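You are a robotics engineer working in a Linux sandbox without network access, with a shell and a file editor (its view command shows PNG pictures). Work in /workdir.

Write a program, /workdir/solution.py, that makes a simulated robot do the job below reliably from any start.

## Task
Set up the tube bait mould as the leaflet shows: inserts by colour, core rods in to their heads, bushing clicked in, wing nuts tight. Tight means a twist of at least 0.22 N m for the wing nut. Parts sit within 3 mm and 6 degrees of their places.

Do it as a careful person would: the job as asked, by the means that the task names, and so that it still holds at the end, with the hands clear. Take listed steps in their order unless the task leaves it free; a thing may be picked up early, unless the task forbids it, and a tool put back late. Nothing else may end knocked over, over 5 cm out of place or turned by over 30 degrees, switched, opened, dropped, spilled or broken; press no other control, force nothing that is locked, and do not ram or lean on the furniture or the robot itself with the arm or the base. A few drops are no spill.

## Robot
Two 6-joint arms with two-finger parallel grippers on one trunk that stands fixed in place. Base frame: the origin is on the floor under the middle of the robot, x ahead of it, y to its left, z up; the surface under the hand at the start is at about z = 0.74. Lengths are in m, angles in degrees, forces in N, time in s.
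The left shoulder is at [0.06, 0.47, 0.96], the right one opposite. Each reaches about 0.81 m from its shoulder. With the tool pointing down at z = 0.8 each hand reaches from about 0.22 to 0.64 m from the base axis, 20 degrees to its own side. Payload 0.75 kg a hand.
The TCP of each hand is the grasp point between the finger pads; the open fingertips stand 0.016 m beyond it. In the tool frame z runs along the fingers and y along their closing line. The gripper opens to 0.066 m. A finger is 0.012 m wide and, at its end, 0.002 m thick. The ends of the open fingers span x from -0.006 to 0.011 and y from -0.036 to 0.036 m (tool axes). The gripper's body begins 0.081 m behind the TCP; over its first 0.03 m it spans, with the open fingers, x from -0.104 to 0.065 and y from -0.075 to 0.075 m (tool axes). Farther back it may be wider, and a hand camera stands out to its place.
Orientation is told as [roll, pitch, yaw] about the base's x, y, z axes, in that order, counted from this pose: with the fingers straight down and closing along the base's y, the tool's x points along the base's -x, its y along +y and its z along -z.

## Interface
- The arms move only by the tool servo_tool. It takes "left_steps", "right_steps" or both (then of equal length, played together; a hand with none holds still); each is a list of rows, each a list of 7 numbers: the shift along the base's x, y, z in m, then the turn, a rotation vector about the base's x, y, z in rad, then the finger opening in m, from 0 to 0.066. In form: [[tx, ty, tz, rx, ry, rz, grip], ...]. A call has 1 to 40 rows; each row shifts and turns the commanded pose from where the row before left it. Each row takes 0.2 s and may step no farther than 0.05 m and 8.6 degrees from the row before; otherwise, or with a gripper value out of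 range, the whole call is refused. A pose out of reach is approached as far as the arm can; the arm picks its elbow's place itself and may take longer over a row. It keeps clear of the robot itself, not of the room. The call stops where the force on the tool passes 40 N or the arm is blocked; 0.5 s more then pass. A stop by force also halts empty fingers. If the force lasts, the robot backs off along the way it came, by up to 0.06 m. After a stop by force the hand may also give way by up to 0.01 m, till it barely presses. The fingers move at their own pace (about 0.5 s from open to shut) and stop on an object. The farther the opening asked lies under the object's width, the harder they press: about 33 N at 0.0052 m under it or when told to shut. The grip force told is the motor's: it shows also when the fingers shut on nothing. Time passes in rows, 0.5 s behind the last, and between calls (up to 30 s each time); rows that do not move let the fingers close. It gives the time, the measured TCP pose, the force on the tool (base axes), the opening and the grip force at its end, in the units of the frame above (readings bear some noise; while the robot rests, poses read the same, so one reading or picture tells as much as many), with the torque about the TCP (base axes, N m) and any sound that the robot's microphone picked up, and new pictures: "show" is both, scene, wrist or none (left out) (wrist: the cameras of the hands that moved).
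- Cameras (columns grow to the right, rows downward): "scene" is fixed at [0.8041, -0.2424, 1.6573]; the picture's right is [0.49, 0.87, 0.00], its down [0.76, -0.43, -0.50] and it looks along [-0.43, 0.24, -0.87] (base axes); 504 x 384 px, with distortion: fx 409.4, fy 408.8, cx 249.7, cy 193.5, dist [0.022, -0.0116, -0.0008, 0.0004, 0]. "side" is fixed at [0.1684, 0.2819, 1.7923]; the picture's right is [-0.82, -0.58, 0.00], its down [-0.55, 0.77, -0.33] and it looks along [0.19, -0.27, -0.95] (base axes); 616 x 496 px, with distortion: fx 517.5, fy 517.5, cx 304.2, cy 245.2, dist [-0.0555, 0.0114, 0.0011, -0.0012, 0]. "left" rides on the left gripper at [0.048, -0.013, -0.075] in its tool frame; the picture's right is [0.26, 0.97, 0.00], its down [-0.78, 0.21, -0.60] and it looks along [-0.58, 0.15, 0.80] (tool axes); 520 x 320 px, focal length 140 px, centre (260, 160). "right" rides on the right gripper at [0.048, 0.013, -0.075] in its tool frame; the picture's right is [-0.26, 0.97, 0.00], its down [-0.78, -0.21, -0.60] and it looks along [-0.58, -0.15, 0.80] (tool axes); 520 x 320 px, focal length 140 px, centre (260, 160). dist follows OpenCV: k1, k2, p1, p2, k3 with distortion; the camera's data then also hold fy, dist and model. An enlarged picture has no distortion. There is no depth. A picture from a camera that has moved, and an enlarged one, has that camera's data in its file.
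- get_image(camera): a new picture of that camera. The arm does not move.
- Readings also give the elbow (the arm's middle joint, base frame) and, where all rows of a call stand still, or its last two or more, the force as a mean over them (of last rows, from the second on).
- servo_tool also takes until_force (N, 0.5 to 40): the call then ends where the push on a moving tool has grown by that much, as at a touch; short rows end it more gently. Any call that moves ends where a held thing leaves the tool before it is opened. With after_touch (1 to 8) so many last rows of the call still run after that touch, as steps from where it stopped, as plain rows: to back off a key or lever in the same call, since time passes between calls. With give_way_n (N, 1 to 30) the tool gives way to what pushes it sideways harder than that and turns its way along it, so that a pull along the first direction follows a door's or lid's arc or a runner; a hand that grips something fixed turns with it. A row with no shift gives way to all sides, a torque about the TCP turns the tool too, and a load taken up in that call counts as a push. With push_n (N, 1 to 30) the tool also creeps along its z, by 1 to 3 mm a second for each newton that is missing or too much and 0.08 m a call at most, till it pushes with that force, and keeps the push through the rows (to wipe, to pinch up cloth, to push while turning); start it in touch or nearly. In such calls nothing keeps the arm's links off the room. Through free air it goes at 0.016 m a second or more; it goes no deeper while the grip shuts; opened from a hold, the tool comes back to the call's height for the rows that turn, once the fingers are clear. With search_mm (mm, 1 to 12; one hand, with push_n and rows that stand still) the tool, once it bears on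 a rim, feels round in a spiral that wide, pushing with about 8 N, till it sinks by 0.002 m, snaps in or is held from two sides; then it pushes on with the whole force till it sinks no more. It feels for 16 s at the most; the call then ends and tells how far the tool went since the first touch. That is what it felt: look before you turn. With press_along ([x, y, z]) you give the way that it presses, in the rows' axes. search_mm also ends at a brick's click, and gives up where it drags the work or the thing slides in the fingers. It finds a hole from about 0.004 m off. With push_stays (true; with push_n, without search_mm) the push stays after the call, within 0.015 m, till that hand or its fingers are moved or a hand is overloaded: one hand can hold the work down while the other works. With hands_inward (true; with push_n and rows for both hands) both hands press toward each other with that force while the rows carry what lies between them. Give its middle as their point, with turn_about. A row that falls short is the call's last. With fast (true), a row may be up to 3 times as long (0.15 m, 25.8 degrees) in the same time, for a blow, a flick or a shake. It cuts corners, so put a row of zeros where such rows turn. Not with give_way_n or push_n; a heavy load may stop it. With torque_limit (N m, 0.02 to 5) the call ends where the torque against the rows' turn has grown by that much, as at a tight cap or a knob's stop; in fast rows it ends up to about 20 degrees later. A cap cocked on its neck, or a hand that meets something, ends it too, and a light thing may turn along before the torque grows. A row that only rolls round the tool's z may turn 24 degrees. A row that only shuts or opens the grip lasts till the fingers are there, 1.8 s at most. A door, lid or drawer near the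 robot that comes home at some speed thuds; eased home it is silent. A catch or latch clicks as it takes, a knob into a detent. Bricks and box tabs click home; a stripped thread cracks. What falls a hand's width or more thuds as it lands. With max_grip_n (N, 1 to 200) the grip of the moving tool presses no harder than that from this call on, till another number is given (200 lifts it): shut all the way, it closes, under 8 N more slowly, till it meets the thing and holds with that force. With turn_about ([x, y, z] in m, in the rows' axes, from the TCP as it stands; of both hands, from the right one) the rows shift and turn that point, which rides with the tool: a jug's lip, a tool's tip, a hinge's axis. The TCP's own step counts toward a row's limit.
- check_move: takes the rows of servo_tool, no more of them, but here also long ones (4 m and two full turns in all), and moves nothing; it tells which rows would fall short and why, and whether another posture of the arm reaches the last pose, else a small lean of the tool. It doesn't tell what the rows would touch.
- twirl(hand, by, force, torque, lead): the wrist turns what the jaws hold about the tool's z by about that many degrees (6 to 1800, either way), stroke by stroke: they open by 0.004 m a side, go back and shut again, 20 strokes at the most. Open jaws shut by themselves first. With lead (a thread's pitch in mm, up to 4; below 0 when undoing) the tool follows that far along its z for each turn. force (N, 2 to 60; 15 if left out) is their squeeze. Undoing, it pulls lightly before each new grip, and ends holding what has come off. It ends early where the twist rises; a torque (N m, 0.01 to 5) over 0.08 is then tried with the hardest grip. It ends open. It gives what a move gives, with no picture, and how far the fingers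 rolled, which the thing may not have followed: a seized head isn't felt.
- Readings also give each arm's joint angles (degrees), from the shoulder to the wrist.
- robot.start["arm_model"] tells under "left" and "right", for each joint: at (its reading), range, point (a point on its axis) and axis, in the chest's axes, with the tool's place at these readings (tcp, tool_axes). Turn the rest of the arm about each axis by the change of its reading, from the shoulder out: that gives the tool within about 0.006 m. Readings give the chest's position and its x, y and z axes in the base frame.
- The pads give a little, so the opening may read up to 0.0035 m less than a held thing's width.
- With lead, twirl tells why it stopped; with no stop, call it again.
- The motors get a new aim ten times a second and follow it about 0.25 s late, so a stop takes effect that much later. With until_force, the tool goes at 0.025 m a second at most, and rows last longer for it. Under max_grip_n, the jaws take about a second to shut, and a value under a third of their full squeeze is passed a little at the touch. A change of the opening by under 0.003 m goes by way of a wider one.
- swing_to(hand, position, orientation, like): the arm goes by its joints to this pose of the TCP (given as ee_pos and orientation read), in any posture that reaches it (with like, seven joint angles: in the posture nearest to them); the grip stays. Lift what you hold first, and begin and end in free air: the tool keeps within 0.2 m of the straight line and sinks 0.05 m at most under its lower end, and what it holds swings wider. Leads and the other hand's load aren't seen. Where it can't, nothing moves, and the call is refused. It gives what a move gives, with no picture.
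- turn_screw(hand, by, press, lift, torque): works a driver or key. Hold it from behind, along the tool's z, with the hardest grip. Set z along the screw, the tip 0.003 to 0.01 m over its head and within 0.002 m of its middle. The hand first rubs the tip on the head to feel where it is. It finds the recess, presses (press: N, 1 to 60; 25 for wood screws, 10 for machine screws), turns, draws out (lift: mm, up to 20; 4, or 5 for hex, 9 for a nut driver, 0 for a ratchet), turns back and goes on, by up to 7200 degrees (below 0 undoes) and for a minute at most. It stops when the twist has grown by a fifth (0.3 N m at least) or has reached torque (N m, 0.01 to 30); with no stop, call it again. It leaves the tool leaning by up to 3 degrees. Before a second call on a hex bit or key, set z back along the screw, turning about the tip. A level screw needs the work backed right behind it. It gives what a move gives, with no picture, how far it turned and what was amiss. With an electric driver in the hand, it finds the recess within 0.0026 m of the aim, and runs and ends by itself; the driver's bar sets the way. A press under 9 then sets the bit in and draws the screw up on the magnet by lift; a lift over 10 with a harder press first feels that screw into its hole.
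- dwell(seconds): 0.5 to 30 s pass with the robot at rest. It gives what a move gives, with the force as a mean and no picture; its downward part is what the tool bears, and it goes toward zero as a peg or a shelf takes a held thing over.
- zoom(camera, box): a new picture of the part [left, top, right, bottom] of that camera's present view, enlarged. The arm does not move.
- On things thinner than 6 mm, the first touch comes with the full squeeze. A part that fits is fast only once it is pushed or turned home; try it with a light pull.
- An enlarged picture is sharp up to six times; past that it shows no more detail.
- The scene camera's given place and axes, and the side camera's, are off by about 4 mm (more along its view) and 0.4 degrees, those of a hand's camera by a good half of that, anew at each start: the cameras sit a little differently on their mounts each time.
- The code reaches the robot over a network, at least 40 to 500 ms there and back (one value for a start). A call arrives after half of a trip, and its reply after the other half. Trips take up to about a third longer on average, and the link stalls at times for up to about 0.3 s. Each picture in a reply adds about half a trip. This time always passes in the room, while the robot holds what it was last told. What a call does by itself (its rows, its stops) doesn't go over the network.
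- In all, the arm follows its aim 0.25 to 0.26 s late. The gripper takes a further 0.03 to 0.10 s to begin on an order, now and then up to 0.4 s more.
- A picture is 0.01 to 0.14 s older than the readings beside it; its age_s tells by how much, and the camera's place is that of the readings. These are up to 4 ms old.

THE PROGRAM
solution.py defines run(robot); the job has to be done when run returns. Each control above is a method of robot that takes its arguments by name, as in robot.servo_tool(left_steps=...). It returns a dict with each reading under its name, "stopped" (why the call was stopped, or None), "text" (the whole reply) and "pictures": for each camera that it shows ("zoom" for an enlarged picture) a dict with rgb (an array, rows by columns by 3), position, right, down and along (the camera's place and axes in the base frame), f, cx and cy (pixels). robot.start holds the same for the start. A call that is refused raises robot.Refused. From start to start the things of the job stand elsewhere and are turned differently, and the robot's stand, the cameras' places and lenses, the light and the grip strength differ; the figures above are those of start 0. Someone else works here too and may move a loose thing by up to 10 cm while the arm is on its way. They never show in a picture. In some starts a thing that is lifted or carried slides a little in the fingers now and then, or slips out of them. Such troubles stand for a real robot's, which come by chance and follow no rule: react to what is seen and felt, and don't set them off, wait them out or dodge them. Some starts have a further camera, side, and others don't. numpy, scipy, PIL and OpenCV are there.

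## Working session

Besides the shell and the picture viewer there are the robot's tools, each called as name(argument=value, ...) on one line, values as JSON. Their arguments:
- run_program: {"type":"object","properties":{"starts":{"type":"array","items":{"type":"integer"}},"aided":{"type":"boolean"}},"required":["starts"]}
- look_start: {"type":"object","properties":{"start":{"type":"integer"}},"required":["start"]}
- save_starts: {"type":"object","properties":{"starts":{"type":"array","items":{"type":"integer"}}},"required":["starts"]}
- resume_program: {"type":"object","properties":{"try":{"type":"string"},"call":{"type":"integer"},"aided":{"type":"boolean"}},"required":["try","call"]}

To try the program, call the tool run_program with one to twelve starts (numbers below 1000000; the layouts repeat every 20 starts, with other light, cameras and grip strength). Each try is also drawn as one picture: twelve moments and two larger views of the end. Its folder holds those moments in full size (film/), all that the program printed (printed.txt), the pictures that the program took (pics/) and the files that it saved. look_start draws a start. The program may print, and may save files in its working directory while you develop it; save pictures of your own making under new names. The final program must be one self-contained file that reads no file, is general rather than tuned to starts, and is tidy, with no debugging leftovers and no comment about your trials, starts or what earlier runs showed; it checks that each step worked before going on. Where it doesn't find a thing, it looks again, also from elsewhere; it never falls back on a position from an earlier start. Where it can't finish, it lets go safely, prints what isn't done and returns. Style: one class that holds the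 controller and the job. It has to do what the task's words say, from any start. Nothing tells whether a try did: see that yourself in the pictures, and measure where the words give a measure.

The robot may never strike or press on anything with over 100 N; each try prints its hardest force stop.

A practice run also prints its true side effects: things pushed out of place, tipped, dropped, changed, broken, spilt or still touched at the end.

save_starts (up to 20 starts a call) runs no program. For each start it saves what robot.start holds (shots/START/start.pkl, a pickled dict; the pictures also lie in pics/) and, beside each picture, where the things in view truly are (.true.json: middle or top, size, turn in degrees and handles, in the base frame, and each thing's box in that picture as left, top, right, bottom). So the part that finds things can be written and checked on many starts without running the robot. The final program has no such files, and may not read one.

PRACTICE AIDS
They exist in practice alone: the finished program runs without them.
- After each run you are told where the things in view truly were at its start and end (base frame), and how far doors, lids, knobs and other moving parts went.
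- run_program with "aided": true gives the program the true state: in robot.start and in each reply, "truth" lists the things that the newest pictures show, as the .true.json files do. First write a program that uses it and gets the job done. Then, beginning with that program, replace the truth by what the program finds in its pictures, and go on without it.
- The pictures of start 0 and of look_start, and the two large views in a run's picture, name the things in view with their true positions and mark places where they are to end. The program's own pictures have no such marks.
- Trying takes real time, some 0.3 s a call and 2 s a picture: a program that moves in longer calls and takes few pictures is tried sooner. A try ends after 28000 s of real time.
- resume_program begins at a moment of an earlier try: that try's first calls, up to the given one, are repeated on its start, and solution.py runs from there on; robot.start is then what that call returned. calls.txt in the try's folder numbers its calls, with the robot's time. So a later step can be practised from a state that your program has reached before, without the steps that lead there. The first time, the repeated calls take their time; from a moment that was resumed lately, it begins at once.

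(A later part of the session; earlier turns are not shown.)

run_program(starts=[163,174,167,170,172,164,166,175,160,173])

```text
start 163: the program ran to its end; ended at 2431 s after 1202 calls; force stops 0; side effects: none; picture: runs/037_start163/film.png
truly, at the start (base frame, m): guide pin middle [0.368, 0.523, 0.755], turned -129.0 degrees; guide pin middle [0.31, 0.086, 0.766], turned -109.0 degrees; red skirt insert middle [0.355, -0.184, 0.759], turned 154.0 degrees; core rod middle [0.525, -0.09, 0.765], turned -90.0 degrees; gold skirt insert middle [0.341, -0.285, 0.759], turned -153.0 degrees; core rod middle [0.525, -0.128, 0.765], turned -90.0 degrees; green skirt insert middle [0.415, -0.1, 0.759], turned -90.0 degrees; core rod middle [0.525, -0.166, 0.765], turned -90.0 degrees; blue skirt insert middle [0.393, -0.24, 0.759], turned -166.0 degrees; core rod middle [0.525, -0.204, 0.765], turned -90.0 degrees; purple skirt insert middle [0.345, -0.135, 0.759], turned -161.0 degrees; core rod middle [0.525, -0.242, 0.765], turned -90.0 degrees; tube mould lid middle [0.535, 0.39, 0.784], turned -90.0 degrees; clamp washer middle [0.41, 0.325, 0.761], turned -90.0 degrees; clamp washer middle [0.41, 0.375, 0.761], turned -90.0 degrees; sprue bushing middle [0.394, 0.009, 0.762], turned -77.0 degrees
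truly, at the end (base frame, m): guide pin middle [0.518, 0.184, 0.778], turned 21.0 degrees; red skirt insert middle [0.454, 0.158, 0.775], turned -93.0 degrees; core rod middle [0.457, 0.158, 0.777], turned -93.0 degrees; gold skirt insert middle [0.453, 0.13, 0.775], turned 87.0 degrees; core rod middle [0.455, 0.13, 0.777], turned -93.0 degrees; green skirt insert middle [0.452, 0.103, 0.775], turned -92.0 degrees; core rod middle [0.454, 0.102, 0.777], turned -92.0 degrees; blue skirt insert middle [0.451, 0.075, 0.775], turned -92.0 degrees; core rod middle [0.452, 0.074, 0.777], turned -92.0 degrees; purple skirt insert middle [0.449, 0.047, 0.775], turned -93.0 degrees; core rod middle [0.451, 0.046, 0.777], turned -92.0 degrees; tube mould lid middle [0.479, 0.1, 0.798], turned -93.0 degrees; clamp washer middle [0.475, 0.016, 0.792], turned 156.0 degrees; clamp washer middle [0.482, 0.186, 0.792], turned -97.0 degrees; sprue bushing middle [0.513, 0.099, 0.79], turned -5.0 degrees; wing nut middle [0.483, 0.186, 0.805], turned 64.0 degrees
The wing nut is tight at 0.45 N m.
The wing nut is tight at 0.41 N m.
The mould is set up.

start 174: the program ran to its end; ended at 2271 s after 1251 calls; force stops 0; side effects: none; picture: runs/037_start174/film.png
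truly, at the start (base frame, m): guide pin middle [0.401, -0.089, 0.766], turned -102.0 degrees; guide pin middle [0.363, -0.068, 0.766], turned 38.0 degrees; red skirt insert middle [0.412, -0.304, 0.759], turned -91.0 degrees; core rod middle [0.575, -0.19, 0.765], turned -90.0 degrees; gold skirt insert middle [0.437, -0.379, 0.759], turned -155.0 degrees; core rod middle [0.575, -0.228, 0.765], turned -90.0 degrees; green skirt insert middle [0.378, -0.169, 0.759], turned 0.0 degrees; core rod middle [0.575, -0.266, 0.765], turned -90.0 degrees; blue skirt insert middle [0.495, -0.346, 0.759], turned 2.0 degrees; core rod middle [0.575, -0.304, 0.765], turned -90.0 degrees; purple skirt insert middle [0.381, -0.224, 0.759], turned 47.0 degrees; core rod middle [0.575, -0.342, 0.765], turned -90.0 degrees; tube mould lid middle [0.585, 0.29, 0.784], turned -90.0 degrees; clamp washer middle [0.46, 0.225, 0.761], turned -90.0 degrees; clamp washer middle [0.46, 0.275, 0.761], turned -90.0 degrees; sprue bushing middle [0.352, -0.114, 0.762], turned 66.0 degrees
truly, at the end (base frame, m): guide pin middle [0.499, -0.085, 0.778], turned 154.0 degrees; guide pin middle [0.568, 0.085, 0.778], turned 79.0 degrees; red skirt insert middle [0.506, 0.056, 0.775], turned 90.0 degrees; core rod middle [0.509, 0.056, 0.777], turned -90.0 degrees; gold skirt insert middle [0.506, 0.028, 0.775], turned -90.0 degrees; core rod middle [0.509, 0.028, 0.777], turned -90.0 degrees; green skirt insert middle [0.507, 0.0, 0.775], turned 90.0 degrees; core rod middle [0.509, 0.0, 0.777], turned -90.0 degrees; blue skirt insert middle [0.507, -0.028, 0.775], turned 90.0 degrees; core rod middle [0.509, -0.028, 0.777], turned -90.0 degrees; purple skirt insert middle [0.507, -0.056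, 0.775], turned 90.0 degrees; core rod middle [0.509, -0.056, 0.777], turned -90.0 degrees; tube mould lid middle [0.534, 0.0, 0.798], turned -90.0 degrees; clamp washer middle [0.534, -0.085, 0.792], turned -94.0 degrees; clamp washer middle [0.533, 0.085, 0.792], turned -30.0 degrees; sprue bushing middle [0.568, 0.0, 0.79], turned 136.0 degrees
Trying again: the fingers missed the washer.
Trying again: the wing nut has not caught the thread.
The wing nut is tight at 0.43 N m.
The wing nut is tight at 0.41 N m.
The mould is set up.

start 167: the program ran to its end; ended at 1972 s after 1098 calls; force stops 0; side effects: none; picture: runs/037_start167/film.png
truly, at the start (base frame, m): guide pin middle [0.329, 0.074, 0.766], turned 138.0 degrees; guide pin middle [0.26, 0.347, 0.766], turned 23.0 degrees; red skirt insert middle [0.406, -0.251, 0.759], turned 176.0 degrees; core rod middle [0.475, -0.14, 0.765], turned -90.0 degrees; gold skirt insert middle [0.297, -0.377, 0.748], turned 73.0 degrees; core rod middle [0.475, -0.178, 0.765], turned -90.0 degrees; green skirt insert middle [0.284, -0.157, 0.759], turned -153.0 degrees; core rod middle [0.475, -0.216, 0.765], turned -90.0 degrees; blue skirt insert middle [0.323, -0.288, 0.759], turned -146.0 degrees; core rod middle [0.475, -0.254, 0.765], turned -90.0 degrees; purple skirt insert middle [0.387, -0.198, 0.759], turned -88.0 degrees; core rod middle [0.475, -0.292, 0.765], turned -90.0 degrees; tube mould lid middle [0.485, 0.34, 0.784], turned -90.0 degrees; clamp washer middle [0.36, 0.275, 0.761], turned -90.0 degrees; clamp washer middle [0.36, 0.325, 0.761], turned -90.0 degrees; sprue bushing middle [0.392, -0.097, 0.762], turned -176.0 degrees
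truly, at the end (base frame, m): guide pin middle [0.398, -0.033, 0.778], turned -167.0 degrees; guide pin middle [0.469, 0.136, 0.778], turned 82.0 degrees; red skirt insert middle [0.407, 0.107, 0.775], turned 90.0 degrees; core rod middle [0.409, 0.108, 0.777], turned -90.0 degrees; gold skirt insert middle [0.407, 0.079, 0.775], turned -91.0 degrees; core rod middle [0.409, 0.08, 0.777], turned -90.0 degrees; green skirt insert middle [0.406, 0.052, 0.775], turned 89.0 degrees; core rod middle [0.409, 0.052, 0.777], turned -90.0 degrees; blue skirt insert middle [0.406, 0.024, 0.775], turned 90.0 degrees; core rod middle [0.408, 0.024, 0.777], turned -90.0 degrees; purple skirt insert middle [0.406, -0.004, 0.775], turned 90.0 degrees; core rod middle [0.408, -0.005, 0.777], turned -90.0 degrees; tube mould lid middle [0.433, 0.051, 0.798], turned -90.0 degrees; clamp washer middle [0.433, -0.034, 0.792], turned 22.0 degrees; clamp washer middle [0.433, 0.136, 0.792], turned -98.0 degrees; sprue bushing middle [0.467, 0.051, 0.79], turned -106.0 degrees
The wing nut is tight at 0.43 N m.
The wing nut is tight at 0.45 N m.
The mould is set up.

start 170: the program ran to its end; ended at 2440 s after 1070 calls; force stops 0; side effects: none; picture: runs/037_start170/film.png
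truly, at the start (base frame, m): guide pin middle [0.301, -0.007, 0.766], turned 33.0 degrees; guide pin middle [0.525, -0.117, 0.766], turned -19.0 degrees; red skirt insert middle [0.365, -0.28, 0.759], turned -90.0 degrees; core rod middle [0.475, -0.19, 0.765], turned -90.0 degrees; gold skirt insert middle [0.337, -0.418, 0.748], turned 38.0 degrees; core rod middle [0.475, -0.228, 0.765], turned -90.0 degrees; green skirt insert middle [0.302, -0.223, 0.759], turned -82.0 degrees; core rod middle [0.475, -0.266, 0.765], turned -90.0 degrees; blue skirt insert middle [0.281, -0.321, 0.759], turned 10.0 degrees; core rod middle [0.475, -0.304, 0.765], turned -90.0 degrees; purple skirt insert middle [0.3, -0.264, 0.759], turned -134.0 degrees; core rod middle [0.475, -0.342, 0.765], turned -90.0 degrees; tube mould lid middle [0.485, 0.29, 0.784], turned -90.0 degrees; clamp washer middle [0.36, 0.225, 0.761], turned -90.0 degrees; clamp washer middle [0.36, 0.275, 0.761], turned -90.0 degrees; sprue bushing middle [0.336, -0.122, 0.762], turned -172.0 degrees
truly, at the end (base frame, m): guide pin middle [0.472, 0.087, 0.778], turned 30.0 degrees; guide pin middle [0.391, -0.078, 0.778], turned 30.0 degrees; red skirt insert middle [0.408, 0.062, 0.775], turned 86.0 degrees; core rod middle [0.41, 0.062, 0.777], turned -94.0 degrees; gold skirt insert middle [0.406, 0.034, 0.775], turned -94.0 degrees; core rod middle [0.408, 0.034, 0.777], turned -94.0 degrees; green skirt insert middle [0.405, 0.006, 0.775], turned 86.0 degrees; core rod middle [0.407, 0.006, 0.777], turned -94.0 degrees; blue skirt insert middle [0.403, -0.022, 0.775], turned 86.0 degrees; core rod middle [0.405, -0.022, 0.777], turned -94.0 degrees; purple skirt insert middle [0.401, -0.05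, 0.775], turned 86.0 degrees; core rod middle [0.403, -0.05, 0.777], turned -94.0 degrees; tube mould lid middle [0.432, 0.005, 0.798], turned -94.0 degrees; clamp washer middle [0.426, -0.081, 0.792], turned -19.0 degrees; clamp washer middle [0.437, 0.089, 0.792], turned -102.0 degrees; sprue bushing middle [0.466, 0.003, 0.79], turned 33.0 degrees
The wing nut is tight at 0.40 N m.
The wing nut is tight at 0.48 N m.
The mould is set up.

start 172: the program ran to its end; ended at 2239 s after 1195 calls; force stops 0; side effects: none; picture: runs/037_start172/film.png
truly, at the start (base frame, m): guide pin middle [0.34, 0.207, 0.766], turned 139.0 degrees; guide pin middle [0.576, 0.021, 0.766], turned -74.0 degrees; red skirt insert middle [0.328, -0.252, 0.759], turned 161.0 degrees; core rod middle [0.525, -0.14, 0.765], turned -90.0 degrees; gold skirt insert middle [0.366, -0.348, 0.759], turned -46.0 degrees; core rod middle [0.525, -0.178, 0.765], turned -90.0 degrees; green skirt insert middle [0.415, -0.15, 0.759], turned -90.0 degrees; core rod middle [0.525, -0.216, 0.765], turned -90.0 degrees; blue skirt insert middle [0.383, -0.276, 0.759], turned 33.0 degrees; core rod middle [0.525, -0.254, 0.765], turned -90.0 degrees; purple skirt insert middle [0.316, -0.166, 0.759], turned 144.0 degrees; core rod middle [0.525, -0.292, 0.765], turned -90.0 degrees; tube mould lid middle [0.535, 0.34, 0.784], turned -90.0 degrees; clamp washer middle [0.41, 0.275, 0.761], turned -90.0 degrees; clamp washer middle [0.41, 0.325, 0.761], turned -90.0 degrees; sprue bushing middle [0.336, -0.023, 0.762], turned -27.0 degrees
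truly, at the end (base frame, m): guide pin middle [0.519, 0.134, 0.778], turned 21.0 degrees; guide pin middle [0.445, -0.034, 0.778], turned -102.0 degrees; core rod middle [0.459, 0.106, 0.777], turned -91.0 degrees; core rod middle [0.458, 0.078, 0.777], turned -91.0 degrees; green skirt insert middle [0.455, 0.05, 0.775], turned 89.0 degrees; core rod middle [0.457, 0.051, 0.777], turned -91.0 degrees; blue skirt insert middle [0.455, 0.022, 0.775], turned -91.0 degrees; core rod middle [0.457, 0.023, 0.777], turned -91.0 degrees; purple skirt insert middle [0.454, -0.006, 0.775], turned -91.0 degrees; core rod middle [0.456, -0.005, 0.777], turned -91.0 degrees; tube mould lid middle [0.482, 0.05, 0.798], turned -91.0 degrees; clamp washer middle [0.48, -0.035, 0.792], turned -25.0 degrees; clamp washer middle [0.484, 0.135, 0.792], turned -98.0 degrees; sprue bushing middle [0.516, 0.049, 0.79], turned 106.0 degrees; wing nut middle [0.484, 0.135, 0.805], turned 51.0 degrees; wing nut middle [0.48, -0.035, 0.805], turned 39.0 degrees
Trying again: the fingers do not get round the guide pin.
Trying again: the insert is not where it was.
Trying again: the wing nut is not on its stud.
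The wing nut is tight at 0.42 N m.
The wing nut is tight at 0.42 N m.
The mould is set up.

start 164: the program ran to its end; ended at 1058 s after 553 calls; force stops 0; side effects: none; picture: runs/037_start164/film.png
truly, at the start (base frame, m): guide pin middle [0.6, 0.143, 0.766], turned 63.0 degrees; guide pin middle [0.64, 0.296, 0.746], turned 91.0 degrees; red skirt insert middle [0.415, -0.23, 0.759], turned -90.0 degrees; core rod middle [0.526, -0.14, 0.765], turned -90.0 degrees; gold skirt insert middle [0.396, -0.282, 0.759], turned 87.0 degrees; core rod middle [0.526, -0.178, 0.765], turned -90.0 degrees; green skirt insert middle [0.349, -0.131, 0.759], turned 19.0 degrees; core rod middle [0.526, -0.216, 0.765], turned -90.0 degrees; blue skirt insert middle [0.321, -0.253, 0.759], turned 30.0 degrees; core rod middle [0.526, -0.254, 0.765], turned -90.0 degrees; purple skirt insert middle [0.301, -0.163, 0.759], turned 153.0 degrees; core rod middle [0.526, -0.292, 0.765], turned -90.0 degrees; tube mould lid middle [0.535, 0.34, 0.784], turned -90.0 degrees; clamp washer middle [0.41, 0.275, 0.761], turned -90.0 degrees; clamp washer middle [0.41, 0.325, 0.761], turned -90.0 degrees; sprue bushing middle [0.378, -0.036, 0.762], turned -87.0 degrees
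truly, at the end (base frame, m): guide pin middle [0.6, 0.143, 0.766], turned 63.0 degrees; guide pin middle [0.64, 0.296, 0.746], turned 91.0 degrees; red skirt insert middle [0.415, -0.23, 0.759], turned -90.0 degrees; core rod middle [0.526, -0.14, 0.765], turned -90.0 degrees; gold skirt insert middle [0.396, -0.282, 0.759], turned 87.0 degrees; core rod middle [0.526, -0.178, 0.765], turned -90.0 degrees; green skirt insert middle [0.349, -0.131, 0.759], turned 19.0 degrees; core rod middle [0.526, -0.216, 0.765], turned -90.0 degrees; blue skirt insert middle [0.321, -0.253, 0.759], turned 30.0 degrees; core rod middle [0.526, -0.254, 0.765], turned -90.0 degrees; purple skirt insert middle [0.301, -0.163, 0.759], turned 153.0 degrees; core rod middle [0.526, -0.292, 0.765], turned -90.0 degrees; tube mould lid middle [0.535, 0.34, 0.784], turned -90.0 degrees; clamp washer middle [0.41, 0.275, 0.761], turned -90.0 degrees; clamp washer middle [0.41, 0.325, 0.761], turned -90.0 degrees; sprue bushing middle [0.378, -0.036, 0.762], turned -87.0 degrees
Giving up: no guide pin was found.
Not done: guide pin, guide pin, insert, insert, insert, insert, insert, core rod, core rod, core rod, core rod, core rod, lid, bushing, washer, washer, wing nut, wing nut.

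start 166: the program ran to its end; ended at 1294 s after 641 calls; force stops 0; side effects: none; picture: runs/037_start166/film.png
truly, at the start (base frame, m): guide pin middle [0.348, 0.151, 0.766], turned 38.0 degrees; guide pin middle [0.654, -0.034, 0.766], turned 124.0 degrees; red skirt insert middle [0.465, -0.28, 0.759], turned -90.0 degrees; core rod middle [0.576, -0.19, 0.765], turned -90.0 degrees; gold skirt insert middle [0.445, -0.423, 0.75], turned 77.0 degrees; core rod middle [0.576, -0.228, 0.765], turned -90.0 degrees; green skirt insert middle [0.347, -0.208, 0.759], turned -34.0 degrees; core rod middle [0.576, -0.266, 0.765], turned -90.0 degrees; blue skirt insert middle [0.396, -0.343, 0.759], turned 148.0 degrees; core rod middle [0.576, -0.304, 0.765], turned -90.0 degrees; purple skirt insert middle [0.394, -0.254, 0.759], turned 13.0 degrees; core rod middle [0.576, -0.342, 0.765], turned -90.0 degrees; tube mould lid middle [0.585, 0.29, 0.784], turned -90.0 degrees; clamp washer middle [0.46, 0.225, 0.761], turned -90.0 degrees; clamp washer middle [0.46, 0.275, 0.761], turned -90.0 degrees; sprue bushing middle [0.503, -0.161, 0.762], turned -71.0 degrees
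truly, at the end (base frame, m): guide pin middle [0.57, 0.085, 0.778], turned 113.0 degrees; guide pin middle [0.5, -0.085, 0.778], turned 169.0 degrees; red skirt insert middle [0.508, 0.056, 0.775], turned 89.0 degrees; core rod middle [0.576, -0.19, 0.765], turned -90.0 degrees; gold skirt insert middle [0.511, 0.03, 0.782], turned -76.0 degrees; core rod middle [0.576, -0.228, 0.765], turned -90.0 degrees; green skirt insert middle [0.347, -0.208, 0.759], turned -34.0 degrees; core rod middle [0.576, -0.266, 0.765], turned -90.0 degrees; blue skirt insert middle [0.396, -0.343, 0.759], turned 148.0 degrees; core rod middle [0.576, -0.304, 0.765], turned -90.0 degrees; purple skirt insert middle [0.394, -0.254, 0.759], turned 13.0 degrees; core rod middle [0.576, -0.342, 0.765], turned -90.0 degrees; tube mould lid middle [0.585, 0.29, 0.784], turned -90.0 degrees; clamp washer middle [0.46, 0.225, 0.761], turned -90.0 degrees; clamp washer middle [0.46, 0.275, 0.761], turned -90.0 degrees; sprue bushing middle [0.503, -0.161, 0.762], turned -71.0 degrees
Trying again: no way to take the insert.
Trying again: no way to take the insert.
Trying again: no way to take the insert.
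Trying again: no way to take the insert.
Trying again: no way to take the insert.
Trying again: no way to take the insert.
Trying again: no way to take the insert.
Trying again: no way to take the insert.
Trying again: no way to take the insert.
Trying again: no way to take the insert.
Trying again: no way to take the insert.
Trying again: no way to take the insert.
Giving up: too much went wrong.
Not done: insert, insert, insert, insert, core rod, core rod, core rod, core rod, core rod, lid, bushing, washer, washer, wing nut, wing nut.

start 175: the program ran to its end; ended at 2260 s after 1258 calls; force stops 0; side effects: none; picture: runs/037_start175/film.png
truly, at the start (base frame, m): guide pin middle [0.513, -0.009, 0.766], turned -31.0 degrees; guide pin middle [0.288, 0.197, 0.766], turned 121.0 degrees; red skirt insert middle [0.365, -0.28, 0.759], turned -90.0 degrees; core rod middle [0.475, -0.19, 0.765], turned -90.0 degrees; gold skirt insert middle [0.356, -0.415, 0.752], turned -111.0 degrees; core rod middle [0.475, -0.228, 0.765], turned -90.0 degrees; green skirt insert middle [0.337, -0.204, 0.759], turned 72.0 degrees; core rod middle [0.475, -0.266, 0.765], turned -90.0 degrees; blue skirt insert middle [0.292, -0.322, 0.759], turned -29.0 degrees; core rod middle [0.475, -0.304, 0.765], turned -90.0 degrees; purple skirt insert middle [0.27, -0.239, 0.759], turned 39.0 degrees; core rod middle [0.475, -0.342, 0.765], turned -90.0 degrees; tube mould lid middle [0.485, 0.29, 0.784], turned -90.0 degrees; clamp washer middle [0.36, 0.225, 0.761], turned -90.0 degrees; clamp washer middle [0.36, 0.275, 0.761], turned -90.0 degrees; sprue bushing middle [0.399, -0.134, 0.762], turned 115.0 degrees
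truly, at the end (base frame, m): guide pin middle [0.4, -0.083, 0.778], turned 41.0 degrees; guide pin middle [0.469, 0.087, 0.778], turned 49.0 degrees; red skirt insert middle [0.407, 0.058, 0.775], turned 90.0 degrees; core rod middle [0.409, 0.058, 0.777], turned -90.0 degrees; gold skirt insert middle [0.407, 0.03, 0.775], turned -90.0 degrees; core rod middle [0.409, 0.03, 0.777], turned -90.0 degrees; green skirt insert middle [0.407, 0.002, 0.775], turned -90.0 degrees; core rod middle [0.409, 0.002, 0.777], turned -90.0 degrees; blue skirt insert middle [0.407, -0.026, 0.775], turned 90.0 degrees; core rod middle [0.409, -0.026, 0.777], turned -90.0 degrees; purple skirt insert middle [0.407, -0.054, 0.775], turned -90.0 degrees; core rod middle [0.409, -0.054, 0.777], turned -90.0 degrees; tube mould lid middle [0.434, 0.002, 0.798], turned -90.0 degrees; clamp washer middle [0.434, -0.083, 0.792], turned -173.0 degrees; clamp washer middle [0.433, 0.087, 0.792], turned 0.0 degrees; sprue bushing middle [0.468, 0.002, 0.79], turned 7.0 degrees
The wing nut is tight at 0.46 N m.
The wing nut is tight at 0.45 N m.
The mould is set up.

start 160: the program ran to its end; ended at 2176 s after 1172 calls; force stops 0; side effects: none; picture: runs/037_start160/film.png
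truly, at the start (base frame, m): guide pin middle [0.303, -0.042, 0.766], turned -22.0 degrees; guide pin middle [0.489, -0.092, 0.766], turned -31.0 degrees; red skirt insert middle [0.331, -0.245, 0.759], turned -95.0 degrees; core rod middle [0.526, -0.14, 0.765], turned -90.0 degrees; gold skirt insert middle [0.344, -0.3, 0.759], turned -83.0 degrees; core rod middle [0.526, -0.178, 0.765], turned -90.0 degrees; green skirt insert middle [0.43, -0.119, 0.759], turned -153.0 degrees; core rod middle [0.526, -0.216, 0.765], turned -90.0 degrees; blue skirt insert middle [0.415, -0.27, 0.759], turned -90.0 degrees; core rod middle [0.526, -0.254, 0.765], turned -90.0 degrees; purple skirt insert middle [0.407, -0.166, 0.759], turned -25.0 degrees; core rod middle [0.526, -0.292, 0.765], turned -90.0 degrees; tube mould lid middle [0.535, 0.34, 0.784], turned -90.0 degrees; clamp washer middle [0.41, 0.275, 0.761], turned -90.0 degrees; clamp washer middle [0.41, 0.325, 0.761], turned -90.0 degrees; sprue bushing middle [0.385, -0.063, 0.762], turned 37.0 degrees
truly, at the end (base frame, m): guide pin middle [0.516, 0.135, 0.778], turned -36.0 degrees; guide pin middle [0.448, -0.036, 0.778], turned -15.0 degrees; red skirt insert middle [0.454, 0.105, 0.775], turned 91.0 degrees; core rod middle [0.457, 0.105, 0.777], turned -89.0 degrees; gold skirt insert middle [0.455, 0.077, 0.775], turned 91.0 degrees; core rod middle [0.457, 0.077, 0.777], turned -90.0 degrees; green skirt insert middle [0.455, 0.05, 0.775], turned 91.0 degrees; core rod middle [0.457, 0.05, 0.777], turned -89.0 degrees; blue skirt insert middle [0.455, 0.022, 0.775], turned 91.0 degrees; core rod middle [0.458, 0.021, 0.777], turned -89.0 degrees; purple skirt insert middle [0.455, -0.006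, 0.775], turned 91.0 degrees; core rod middle [0.458, -0.007, 0.777], turned -89.0 degrees; tube mould lid middle [0.482, 0.049, 0.798], turned -89.0 degrees; clamp washer middle [0.483, -0.036, 0.792], turned 83.0 degrees; clamp washer middle [0.481, 0.135, 0.792], turned -67.0 degrees; sprue bushing middle [0.516, 0.05, 0.79], turned 105.0 degrees
Trying again: the core rod has swung in the fingers.
The wing nut is tight at 0.49 N m.
The wing nut is tight at 0.42 N m.
The mould is set up.

start 173: the program ran to its end; ended at 1977 s after 1117 calls; force stops 0; side effects: none; picture: runs/037_start173/film.png
truly, at the start (base frame, m): guide pin middle [0.433, 0.139, 0.766], turned -44.0 degrees; guide pin middle [0.545, -0.092, 0.766], turned 65.0 degrees; red skirt insert middle [0.365, -0.28, 0.759], turned -90.0 degrees; core rod middle [0.475, -0.19, 0.765], turned -90.0 degrees; gold skirt insert middle [0.328, -0.443, 0.748], turned 109.0 degrees; core rod middle [0.475, -0.228, 0.765], turned -90.0 degrees; green skirt insert middle [0.304, -0.184, 0.759], turned 2.0 degrees; core rod middle [0.475, -0.266, 0.765], turned -90.0 degrees; blue skirt insert middle [0.291, -0.389, 0.759], turned -163.0 degrees; core rod middle [0.475, -0.304, 0.765], turned -90.0 degrees; purple skirt insert middle [0.292, -0.257, 0.759], turned 123.0 degrees; core rod middle [0.475, -0.342, 0.765], turned -90.0 degrees; tube mould lid middle [0.485, 0.29, 0.784], turned -90.0 degrees; clamp washer middle [0.36, 0.225, 0.761], turned -90.0 degrees; clamp washer middle [0.36, 0.275, 0.761], turned -90.0 degrees; sprue bushing middle [0.394, -0.136, 0.762], turned 156.0 degrees
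truly, at the end (base frame, m): guide pin middle [0.466, 0.086, 0.778], turned -46.0 degrees; guide pin middle [0.396, -0.084, 0.778], turned 114.0 degrees; red skirt insert middle [0.404, 0.057, 0.775], turned 90.0 degrees; core rod middle [0.406, 0.057, 0.777], turned -90.0 degrees; gold skirt insert middle [0.404, 0.029, 0.775], turned -90.0 degrees; core rod middle [0.406, 0.029, 0.777], turned -90.0 degrees; green skirt insert middle [0.404, 0.001, 0.775], turned 90.0 degrees; core rod middle [0.406, 0.001, 0.777], turned -90.0 degrees; blue skirt insert middle [0.404, -0.027, 0.775], turned -90.0 degrees; core rod middle [0.406, -0.027, 0.777], turned -90.0 degrees; purple skirt insert middle [0.404, -0.055, 0.775], turned -90.0 degrees; core rod middle [0.406, -0.055, 0.777], turned -90.0 degrees; tube mould lid middle [0.431, 0.001, 0.798], turned -90.0 degrees; clamp washer middle [0.431, -0.084, 0.792], turned -15.0 degrees; clamp washer middle [0.431, 0.086, 0.792], turned -95.0 degrees; sprue bushing middle [0.465, 0.001, 0.79], turned 14.0 degrees
The wing nut is tight at 0.51 N m.
The wing nut is tight at 0.49 N m.
The mould is set up.
```

```bash
cd /workdir/runs; grep -v "stopped: None | stops so far" 037_start164/log.txt | cut -c1-220 | tail -n 75
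```

```text
[150] overlook left 1 of 1 cpu 67
[156] examine lid True 0.85>0.80>0.80 n2 [539.7 346.3 782.8] moved [ 1.1  0.6 -0.7] z [0. 0. 1.] tint [-0.   -0.01]
[161] examine rod True 0.79>0.59>0.71 n4 [ 533.5 -134.4  765.9] moved [-0.2 -1.3  5.1] z [1. 0. 0.] tint [0.04 0.03]
[165] examine rod True 0.76>0.72>0.75 n2 [ 534.2 -210.3  765.5] moved [-3.8 -2.7  9.8] z [ 1. -0.  0.] tint [0.05 0.04]
[169] examine rod True 0.74>0.74>0.74 n2 [ 534.9 -286.2  765.8] moved [-3.  -0.  10.4] z [ 1.   -0.    0.01] tint [0.05 0.04]
[173] examine rod True 0.74>0.57>0.72 n3 [ 533.8 -172.3  765.5] moved [-3.7 -2.6  7.1] z [ 1.   -0.01  0.  ] tint [0.04 0.04]
[177] examine rod True 0.74>0.72>0.72 n2 [ 534.5 -248.2  765.7] moved [-3.7 -1.6 11.4] z [1. 0. 0.] tint [0.05 0.03]
[182] examine nut True 0.79>0.75>0.75 n2 [414.3 390.4 769.1] moved [-2.5 -0.2  4.1] z [0. 0. 1.] tint [0.46 0.5 ]
[186] examine nut True 0.79>0.69>0.69 n4 [570.6 201.6 769.7] moved [-0.3 -0.6  0.5] z [ 0.01 -0.    1.  ] tint [0.48 0.51]
[191] examine insert True 0.86>0.79>0.79 n2 [ 423.5 -224.6  759.5] moved [-2.2  0.5 -0.1] z [-0.01  0.    1.  ] tint [0.76 0.04]
[195] examine insert True 0.86>0.74>0.74 n2 [ 404.5 -276.7  759.7] moved [-2.1  0.5  0.1] z [ 0.01 -0.01  1.  ] tint [0.46 0.51]
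[199] examine insert True 0.84>0.67>0.67 n6 [ 357.1 -126.5  758.3] moved [-2.7 -0.8  0.8] z [ 0. -0.  1.] tint [-0.31  0.35]
[203] examine insert True 0.83>0.70>0.70 n5 [ 329.8 -248.5  758.2] moved [-1.6  0.3 -0.1] z [-0.01 -0.01  1.  ] tint [-0.47 -0.39]
[207] examine insert True 0.80>0.75>0.75 n2 [ 309.2 -158.8  757.5] moved [-2.2 -0.  -1.8] z [-0.01 -0.01  1.  ] tint [ 0.08 -0.46]
[211] examine bushing True 0.80>0.62>0.62 n11 [385.2 -30.7 761.7] moved [-0.8 -1.3 -0. ] z [ 0.   -0.01  1.  ] tint [0.48 0.52]
[216] examine pin True 0.78>0.62>0.67 n8 [606.1 149.8 765.7] moved [-0.4  4.1  5.5] z [-0.01 -0.01 -1.  ] tint [-0.06  0.06]
[222] examine pin False 0.65>0.10>0.10 n9 [444.7  24.4 744.1] moved [0. 0. 0.] z [ 0.02 -1.    0.01] tint [-0.   -0.01]
[226] examine pin False 0.64>0.00>0.30 n9 [672.9 141.7 767.5] moved [0. 0. 0.] z [-0.34 -0.94  0.  ] tint [0.01 0.01]
[231] examine pin False 0.63>0.34>0.42 n13 [ 545.2 -194.8  741.4] moved [0. 0. 0.] z [-1.   -0.01  0.  ] tint [0.01 0.04]
[235] examine pin False 0.62>0.51>0.53 n11 [667.4 -48.3 755.8] moved [0. 0. 0.] z [-0.05 -1.   -0.  ] tint [0.03 0.02]
[239] examine pin False 0.62>0.46>0.52 n11 [670.6 -13.7 750.9] moved [0. 0. 0.] z [-0.06 -1.    0.01] tint [0.03 0.02]
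[243] examine pin False 0.59>0.37>0.52 n9 [ 543.8 -280.7  752.6] moved [0. 0. 0.] z [-1.    0.01 -0.  ] tint [0.01 0.02]
[247] examine pin False 0.58>0.43>0.47 n6 [ 517.4 -152.6  760.9] moved [0. 0. 0.] z [ 0.01 -1.   -0.01] tint [0.29 0.27]
[251] examine pin False 0.56>0.28>0.55 n12 [ 545.7 -241.2  752. ] moved [0. 0. 0.] z [-1. -0. -0.] tint [0.01 0.03]
[255] examine pin False 0.56>0.47>0.52 n11 [667.4 -78.4 752.3] moved [0. 0. 0.] z [-0.05 -1.   -0.  ] tint [0.03 0.03]
[258] overlook left 13 of 78 cpu 106
[272] overlook left 6 of 65 cpu 109
[279] overlook left 11 of 59 cpu 110
[291] overlook left 8 of 48 cpu 112
[301] overlook right 10 of 40 cpu 114
[312] overlook right 6 of 30 cpu 115
[319] overlook right 3 of 24 cpu 116
[323] overlook right 6 of 21 cpu 117
[331] overlook left 1 of 15 cpu 118
[333] overlook left 3 of 14 cpu 118
[338] overlook right 8 of 11 cpu 118
[348] overlook left 1 of 3 cpu 119
[351] overlook right 2 of 2 cpu 119
[358] examine pin False 0.73>0.16>0.28 n12 [301.2 327.3 752.5] moved [0. 0. 0.] z [-0.   -0.01  1.  ] tint [0.02 0.03]
[364] examine pin False 0.70>0.00>0.35 n13 [448.8  97.4 746.8] moved [0. 0. 0.] z [ 0.01 -1.    0.  ] tint [0. 0.]
[370] examine pin False 0.68>0.00>0.00 n11 [448.8  67.  747.1] moved [0. 0. 0.] z [ 0.02 -1.    0.01] tint [0.05 0.02]
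[370] pic failed all the input array dimensions except for the concatenation axis must match exactly, but along dimension 0, the array at index 0 has size 640 and the array at index 1 has size 200
[376] examine pin False 0.67>0.00>0.00 n12 [497.8  79.2 741.3] moved [0. 0. 0.] z [-1.    0.   -0.01] tint [-0.02 -0.03]
[382] examine pin False 0.67>0.00>0.00 n12 [497.3 110.8 743.9] moved [0. 0. 0.] z [-1. -0. -0.] tint [-0.02 -0.03]
[388] examine pin False 0.66>0.00>0.00 n8 [497.7  47.4 740.3] moved [0. 0. 0.] z [-1.    0.01 -0.01] tint [-0.03 -0.03]
[392] examine pin False 0.63>0.50>0.50 n11 [665.  -49.6 756.6] moved [0. 0. 0.] z [-0.05 -1.    0.  ] tint [0.03 0.02]
[398] examine pin False 0.61>0.05>0.05 n12 [448.8   2.8 742.8] moved [0. 0. 0.] z [ 0.02 -1.    0.  ] tint [0.05 0.02]
[402] examine pin False 0.60>0.19>0.39 n12 [301.  358.1 755.8] moved [0. 0. 0.] z [-0.01  0.01  1.  ] tint [0.03 0.03]
[403] overlook left 13 of 78 cpu 134
[420] examine pin False 0.76>0.22>0.38 n10 [446.3 207.2 774.1] moved [0. 0. 0.] z [ 0.01 -0.01  1.  ] tint [0.08 0.11]
[421] overlook left 9 of 65 cpu 140
[432] overlook right 13 of 56 cpu 142
[447] overlook left 6 of 43 cpu 145
[454] overlook left 5 of 37 cpu 146
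[461] overlook right 6 of 32 cpu 147
[468] overlook right 6 of 26 cpu 148
[475] overlook right 1 of 20 cpu 149
[478] overlook left 8 of 19 cpu 149
[487] overlook left 3 of 11 cpu 151
[491] overlook left 1 of 8 cpu 152
[494] overlook right 5 of 7 cpu 152
[500] overlook right 2 of 2 cpu 152
[507] examine pin False 0.70>0.14>0.34 n13 [304.6 431.5 758.1] moved [0. 0. 0.] z [ 0.02 -0.01  1.  ] tint [0.03 0.03]
[513] examine pin False 0.69>0.00>0.00 n13 [444.1  94.8 746.4] moved [0. 0. 0.] z [ 0.01 -1.    0.  ] tint [0.05 0.02]
[519] examine pin False 0.69>0.00>0.07 n13 [444.2  65.  748. ] moved [0. 0. 0.] z [ 0.01 -1.    0.  ] tint [0.05 0.02]
[519] pic failed all the input array dimensions except for the concatenation axis must match exactly, but along dimension 0, the array at index 0 has size 640 and the array at index 1 has size 200
[525] examine pin False 0.68>0.12>0.25 n11 [444.2  34.1 746.8] moved [0. 0. 0.] z [ 0.01 -1.    0.02] tint [0.05 0.02]
[529] examine pin False 0.65>0.00>0.33 n11 [668.3 -41.5 743.7] moved [0. 0. 0.] z [-0.04 -1.   -0.01] tint [0.03 0.02]
[535] examine pin False 0.65>0.21>0.32 n12 [532.1 161.5 749.6] moved [0. 0. 0.] z [-0.01 -0.    1.  ] tint [-0.03  0.05]
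[540] examine pin False 0.65>0.36>0.53 n8 [ 517.1 -145.9  747.2] moved [0. 0. 0.] z [ 0.02 -1.   -0.  ] tint [0.3  0.25]
[544] examine pin False 0.65>0.44>0.49 n9 [ 516.7 -197.4  749.9] moved [0. 0. 0.] z [-0.01 -1.   -0.  ] tint [0.29 0.24]
[551] examine pin False 0.64>0.22>0.26 n13 [445.6 161.2 757.4] moved [0. 0. 0.] z [ 0. -0.  1.] tint [-0.07  0.04]
[551] PRINT Giving up: no guide pin was found.
[553] PRINT Not done: guide pin, guide pin, insert, insert, insert, insert, insert, core rod, core rod, core rod, core rod, core rod, lid, bushing, washer, washer, wing nut, wing nut.
[553] END 1057.9 cpu 169 08:22:54
```

```bash
cd /workdir/runs; grep -v "stopped: None | stops so far" 037_start166/log.txt | cut -c1-420 | awk '/DONE 2/{f=1} f' | head -n 70
```

```text
[360] DONE 2 insert
[360] CHECKPOINT 698.5 cpu 117 08:16:42
[360]    misfit [ -63.8 -451.1  -24. ]mm [89.33 -8.76 -8.95]deg
[360] PICK insert right [ 439.7 -426.8  750.3] cam 0 yaw -102 tilt -0
[365]    match 0.71 [ 0.4 -0.5 -1.2]mm [-1.03  0.45 -0.33]deg
[370]    load [0.81, 0.79, 0.82, 0.82] [-1.3  0.5  1.6]mm [0.02 2.32 0.2 ]deg w 25.2
[370] LAY right [427.9 -54.  760.1] cam 2 yaw -180 tilt 0
[374]    load [0.81, 0.8, 0.81, 0.79] [ 0.2  0.2 -0.3]mm [ 0.19  0.51 -0.3 ]deg w 25.2
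[383] examine insert True 0.74>0.74>0.74 n2 [426.9 -51.2 760.3] moved [-0.8  2.2  1.9] z [-1.   -0.01 -0.02] tint [0.49 0.55]
[383]    misfit [-78.4 -75.5 -14. ]mm [ 70.83 -69.4  -68.68]deg
[383] PICK insert right [426.9 -51.2 760.3] cam 61 yaw -1 tilt 1
[386]    match 0.76 [ 0.4 -0.3 -0. ]mm [-0.78 -0.91 -0.58]deg
[393]    load [0.68, 0.63, 0.66, 0.68] [-0.4  1.1  1.1]mm [-0.35 -0.3  -0.31]deg w 25.2
[393] LAY right [376.  -2. 758.] cam -30 yaw -75 tilt -0
[396]    load [0.67, 0.65, 0.68, 0.62] [ 0.4  0.3 -0.8]mm [ 0.02 -0.11 -0.37]deg w 25.2
[404] examine insert True 0.74>0.73>0.73 n2 [374.5  -1.5 758.9] moved [-1.8 -0.2 -0.1] z [ 0.01 -0.01  1.  ] tint [0.47 0.52]
[404]    misfit [-130.9  -26.   -15.3]mm [ 0.89  0.5  15.54]deg
[404] PICK insert left [374.5  -1.5 758.9] cam -30 yaw -165 tilt -1
[408]    match 0.63 [-0.1  1.1 -1.1]mm [-0.44 -0.32 -0.31]deg
[409]    settle left [ 0.6 -0.3 -1.7] calls 1
[413]    load [0.61, 0.61, 0.48, 0.59] [-0.6  1.5  1.4]mm [0.43 0.22 0.14]deg w 19.0
[413] SEAT left cam -30 yaw 180 tilt 0
[416]    load [0.55, 0.57, 0.56, 0.67] [-8.8  0.2 13.5]mm [0.36 1.06 0.3 ]deg w 19.0
[419]    load [0.66, 0.63, 0.64, 0.62] [-0.2 -0.   0.2]mm [ 0.13 -0.01  0.15]deg w 19.0
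[423]    settle left [ 0.3 -0.7  1.9] calls 4
[425]    sink [-0.3, 0.7, 5.8] (3, 1.4, -1.3, 3.4) (3, 1.1, -0.9, 0.6)
[433] examine insert False 0.73>0.32>0.57 n18 [505.5  23.8 774.2] moved [0. 0. 0.] z [0. 0. 1.] tint [0.47 0.52]
[434] overlook left 7 of 15 cpu 135
[442] overlook left 4 of 8 cpu 140
[448] overlook left 2 of 4 cpu 141
[451] overlook left 1 of 2 cpu 142
[453] overlook left 1 of 1 cpu 142
[460] examine insert False 0.72>0.00>0.00 n18 [519.   17.6 745.8] moved [0. 0. 0.] z [-0.01  0.01  1.  ] tint [0.46 0.49]
[461] overlook left 8 of 78 cpu 144
[471] overlook right 7 of 70 cpu 150
[480] overlook left 6 of 63 cpu 155
[488] overlook right 3 of 57 cpu 157
[493] overlook left 7 of 54 cpu 158
[501] overlook left 6 of 47 cpu 161
[509] overlook right 8 of 41 cpu 163
[518] overlook right 4 of 33 cpu 165
[524] overlook left 5 of 29 cpu 166
[531] overlook right 7 of 24 cpu 168
[540] overlook left 5 of 17 cpu 171
[547] overlook right 6 of 12 cpu 173
[555] overlook left 5 of 6 cpu 175
[561] overlook left 1 of 1 cpu 176
[567] examine insert False 0.67>0.43>0.45 n17 [ 552.  -328.   768.7] moved [0. 0. 0.] z [-1.    0.   -0.01] tint [0.27 0.23]
[573] examine insert True 0.60>0.38>0.81 n18 [508.1  25.5 781.9] moved [  3.3 -11.6  -9.2] z [-0.16 -0.65  0.74] tint [0.48 0.48]
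[573]    misfit [2.9 1.1 7.5]mm [ 40.21 -12.65   7.33]deg
[573] PRINT Trying again: no way to take the insert.
[573] RECOVER
[579] examine insert True 0.81>0.80>0.80 n1 [508.   25.4 781.7] moved [-0.1 -0.1 -0.2] z [-0.16 -0.65  0.74] tint [0.46 0.45]
[579]    misfit [2.9 1.1 7.4]mm [ 40.28 -12.53   7.21]deg
[579] PRINT Trying again: no way to take the insert.
[579] RECOVER
[585] examine insert True 0.80>0.79>0.79 n2 [508.   25.3 781.8] moved [ 0.  -0.1  0.1] z [-0.17 -0.65  0.74] tint [0.46 0.45]
[585]    misfit [3.  1.1 7.4]mm [ 40.47 -12.96   7.18]deg
[585] PRINT Trying again: no way to take the insert.
[585] RECOVER
[591] examine insert True 0.79>0.80>0.80 n2 [507.9  25.3 781.9] moved [-0.2 -0.   0.1] z [-0.16 -0.65  0.74] tint [0.48 0.48]
[591]    misfit [2.8 1.  7.6]mm [ 40.27 -12.59   7.21]deg
[591] PRINT Trying again: no way to take the insert.
[591] RECOVER
[597] examine insert True 0.80>0.80>0.80 n1 [508.   25.4 781.8] moved [ 0.1  0.1 -0.1] z [-0.17 -0.65  0.74] tint [0.45 0.44]
[597]    misfit [2.9 1.2 7.5]mm [ 40.34 -12.95   7.36]deg
[597] PRINT Trying again: no way to take the insert.
[597] RECOVER
[603] examine insert True 0.80>0.81>0.81 n1 [507.9  25.5 781.9] moved [-0.1  0.   0.1] z [-0.16 -0.66  0.74] tint [0.47 0.47]
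[603]    misfit [2.9 1.2 7.6]mm [ 40.66 -12.5    7.33]deg
```

```bash
cd /workdir/runs/037_start166; ls o | awk -F_ '$1>=404 && $1<=580' ; cat ../../v/m.py; python ../../v/m.py ../../v/a.png 3 1 o/0413_load* o/0416_load* o/0419_load* o/0433_ex* o/0573_ex* o/0579_ex*
```

```text
0404_ex_insert.jpg
0413_load_insert.jpg
0416_load_insert.jpg
0419_load_insert.jpg
0433_ex_insert.jpg
0460_ex_insert.jpg
0567_ex_insert.jpg
0573_ex_insert.jpg
0579_ex_insert.jpg
#!/usr/bin/env python3
"""montage: m.py out.png cols scale files..."""
import sys
from PIL import Image, ImageDraw
out,cols,sc=sys.argv[1],int(sys.argv[2]),float(sys.argv[3])
ims=[Image.open(f).convert('RGB') for f in sys.argv[4:]]
w=int(max(i.width for i in ims)*sc);h=int(max(i.height for i in ims)*sc)
W=Image.new('RGB',(w*cols,h*((len(ims)+cols-1)//cols)))
for k,(i,f) in enumerate(zip(ims,sys.argv[4:])):
    i=i.resize((int(i.width*sc),int(i.height*sc)),Image.LANCZOS)
    ImageDraw.Draw(i).text((3,3),f.split('/')[-1][:-4],fill=(255,255,0))
    W.paste(i,((k%cols)*w,(k//cols)*h))
W.save(out)
```

View /workdir/v/a.png

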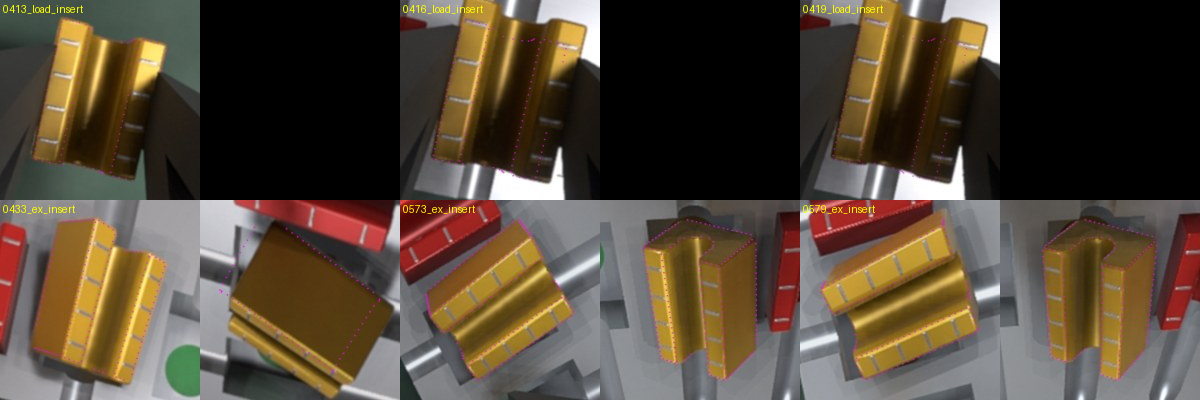

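```bash
cd /workdir/dev; cat off.py; cat harness.py | head -80; grep -h "calibrated\|mat " ../runs/037_start164/log.txt
```

```text
"""Offline access to a run: state at the nearest checkpoint and shots at any call."""
from harness import *
import exp
class Run:
    def __init__(s,d):
        s.d=d if d.startswith('/') else '/workdir/runs/'+d; s.L=load_calls(s.d); s.cks=sorted(int(f.rsplit('_',1)[1][:-4]) for f in glob.glob(s.d+'/ck_*.pkl'))
        s.pics=sorted(glob.glob(s.d+'/pics/*zoom.png'),key=lambda f:int(os.path.basename(f).split('_')[0])); s.z=[n for n,c in enumerate(s.L) if c[0]=='zoom']
        s.J=MouldSetter(Record(start=s.L[0][2]))
    def state(s,n):
        k=[c for c in s.cks if c<=n] or s.cks[:1]; exp.restore(s.J,f'{s.d}/ck_{k[-1]}.pkl'); return s.J
    def shot(s,n,subject=None):
        J=s.J; c=s.L[n]; assert c[0]=='zoom',c[0]; m=n
        while 'left_ee_pos' not in s.L[m][2]: m-=1
        J.take(s.L[m][2]); arm=J.arms[HANDS.index(c[1]['camera'])]; arm.fix=frame()
        sh=make_shot(dict(c[2]['pictures']['zoom'],rgb=np.array(Image.open(s.pics[s.z.index(n)]).convert('RGB'))))
        arm.q=solve(arm,sh.pose@inverse(arm.camera)); s.arm=arm
        return J.aim_shot(arm,sh,subject)
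"""Development wrapper: logs every call, keeps checkpoints, replays logs offline."""
from core import *
import json
class Proxy:
    def __init__(s,robot,n0=0):
        s.robot=robot; s.start=robot.start; s.Refused=getattr(robot,'Refused',RuntimeError); s.n=n0
        s.f=open('calls.pkl','wb'); pickle.dump(('start',{},robot.start),s.f); s.out=open('log.txt','w'); s.last=robot.start
    def p(s,*a): print(f'[{s.n}]',*a,file=s.out,flush=True)
    def __getattr__(s,name):
        def f(**kw):
            r=getattr(s.robot,name)(**kw); s.n+=1
            pickle.dump((name,kw,{**r,'pictures':{c:{k:v for k,v in q.items() if k!='rgb'} for c,q in r.get('pictures',{}).items()}},s.n),s.f); s.f.flush()
            if 'left_ee_pos' in r: s.last=r
            t=[l for l in r['text'].split('\n') if l and not l.startswith(('clock','left_','right_','chest','left joints','right joints'))]
            if name!='zoom' and (r['stopped'] or t): s.p('   ',name,'stopped:',r['stopped'],'|',' / '.join(t)[:400])
            return r
        return f
def true_things(start):
    out={}
    for f in glob.glob(f'/workdir/shots/{start%20}/pics/*.true.json'):
        for t in json.load(open(f))['things']: out[(t['name'],tuple(t['centre']))]=t
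    return list(out.values())
def start_number(): return int(os.getcwd().rsplit('start',1)[1].split('_')[0])
def true_mould(start):
    rods=sorted(t['centre'] for t in true_things(start) if t['name']=='core rod')
    w=sorted(t['centre'] for t in true_things(start) if 'washer' in t['name'])
    return frame([w[0][0]+.075,min(a[1] for a in w)-.225,.777])
def load_calls(d):
    f=open(d+'/calls.pkl','rb'); L=[]
    while True:
        try: L.append(pickle.load(f))
        except EOFError: return L
def load_shot(d,n,L=None):
    L=L or load_calls(d); c=L[n]; cam,p=list(c[2]['pictures'].items())[0]
    if 'rgb' not in p: p=dict(p,rgb=np.array(Image.open(sorted(glob.glob(d+'/pics/*zoom.png'))[sum(x[0]=='zoom' for x in L[:n])]).convert('RGB')))
    return make_shot(p),c[1].get('camera',cam)
def rectify(shot,origin,u,v,ur,vr,res=0.0001,grid_mm=5,gain=1):
    us=np.arange(*ur,res*1000); vs=np.arange(*vr,res*1000)
    P=origin+(us[None,:,None]*u+vs[:,None,None]*v)*MM
    im=np.clip(sample(shot.rgb,pixels(shot,P)).astype(float)*gain,0,255).astype(np.uint8).copy()
    for a in np.arange(np.ceil(ur[0]/grid_mm)*grid_mm,ur[1],grid_mm):
        k=int(round((a-ur[0])/res/1000)); im[::5,min(k,im.shape[1]-1)]=(255,255,0); cv2.putText(im,'%d'%a,(k,10),0,.35,(255,255,0))
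    for a in np.arange(np.ceil(vr[0]/grid_mm)*grid_mm,vr[1],grid_mm):
        k=int(round((a-vr[0])/res/1000)); im[min(k,im.shape[0]-1),::5]=(255,255,0); cv2.putText(im,'%d'%a,(0,k),0,.35,(255,255,0))
    return im
[18] calibrated left True [-0.9  0.4 -0.2  4.9 -1.2 -0. ] [492.5  57.3 776.9]
[30] calibrated right True [-0.2 -0.  -0.3  1.8 -2.1 -3.2] [492.   55.6 776.8]
```

```bash
cd /workdir/runs; python - <<'E'
import re,glob,numpy as np
for f in sorted(glob.glob('03[1-7]_*/log.txt')):
    L=[l for l in open(f).read().splitlines() if 'stopped: None' not in l]; kind=''
    for i,l in enumerate(L):
        m=re.search(r'PICK (\w+)',l)
        if m: kind=m.group(1); first=True
        m=re.search(r'load \[([^\]]*)\] \[([^\]]*)\]mm \[([^\]]*)\]deg w (\S+)',l)
        if m:
            s=[float(x) for x in m.group(1).split(',')]; t=np.array(m.group(2).split(),float); r=np.array(m.group(3).split(),float)
            if max(s[1:],default=0)>s[0]+.095 : print(f[:12],l[:6],kind,'F' if first else ' ',s,t,r.round(),m.group(4))
            first=False
E
```

```text
031_start106 [539]  insert   [0.67, 0.8, 0.62, 0.78] [-1.6 -0.3 -1.6] [ -0. -20.  -0.] 25.0
031_start106 [1026] washer F [0.63, 0.74, 0.74, 0.71] [ 3.6 -0.4 -3.7] [-2.  4. -0.] 21.3
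031_start110 [410]  insert   [0.58, 0.7, 0.6, 0.63] [-2.4 -0.6  3.8] [-2. -3. -0.] 18.7
031_start113 [569]  insert F [0.54, 0.65, 0.56, 0.66] [-0.1 -0.4  1.7] [ 2.  0. -1.] 19.0
033_start123 [303]  pin   [0.66, 0.77, 0.72, 0.47] [-3.3  0.7 -1.3] [ -2. -14.  -1.] 10.7
033_start123 [321]  pin   [0.61, 0.72, 0.49, 0.43] [-0.9  0.1  2.1] [0. 1. 0.] 10.7
033_start123 [409]  insert   [0.6, 0.74, 0.73, 0.65] [-0.1 -0.3  4.4] [ 0.  6. -0.] 19.3
033_start123 [671]  rod   [0.59, 0.69, 0.67, 0.61] [-1.5 -0.2  2.1] [-0. -0. -1.] 13.9
033_start123 [986]  lid   [0.56, 0.46, 0.77, 0.77] [-3.5 -0.4  2.2] [ 2. -7.  3.] 27.5
033_start126 [481]  insert   [0.61, 0.71, 0.69, 0.71] [ 0.7 -0.8 -1.2] [-0. -0.  0.] 18.6
033_start131 [419]  insert   [0.56, 0.7, 0.59, 0.63] [ 0.4  0.  -1.1] [2. 0. 1.] 19.2
033_start131 [867]  washer F [0.69, 0.81, 0.8, 0.78] [-0.7 -0.1 -0.2] [-4. -1.  2.] 22.8
034_start142 [538]  insert   [0.59, 0.6, 0.7, 0.68] [ 0.3  0.  -0.4] [ 0. -0. -1.] 18.8
034_start143 [587]  pin   [0.61, 0.79, 0.76, 0.61] [-3.4  0.9  0.4] [ -3. -12.  -1.] 10.3
034_start154 [774]  bushing   [0.0, 0.33, 0.27, 0.37] [-12.9   0.2  -1.7] [  2. -28.  -2.] 23.9
034_start154 [778]  bushing   [0.27, 0.63, 0.61, 0.54] [13.2 -0.4  0.9] [-2. 27.  2.] 23.9
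037_start160 [552]  rod   [0.64, 0.63, 0.74, 0.68] [-5.3 -1.7  9.8] [  1. -17.  -3.] 13.4
037_start166 [416]  insert   [0.55, 0.57, 0.56, 0.67] [-8.8  0.2 13.5] [0. 1. 0.] 19.0
037_start173 [403]  insert F [0.52, 0.67, 0.68, 0.6] [-2.2 -0.8  2.5] [-1. -2. -0.] 18.8
037_start173 [436]  insert   [0.36, 0.65, 0.64, 0.65] [-4.   0.3  6.3] [ 0.  3. -0.] 19.3
```

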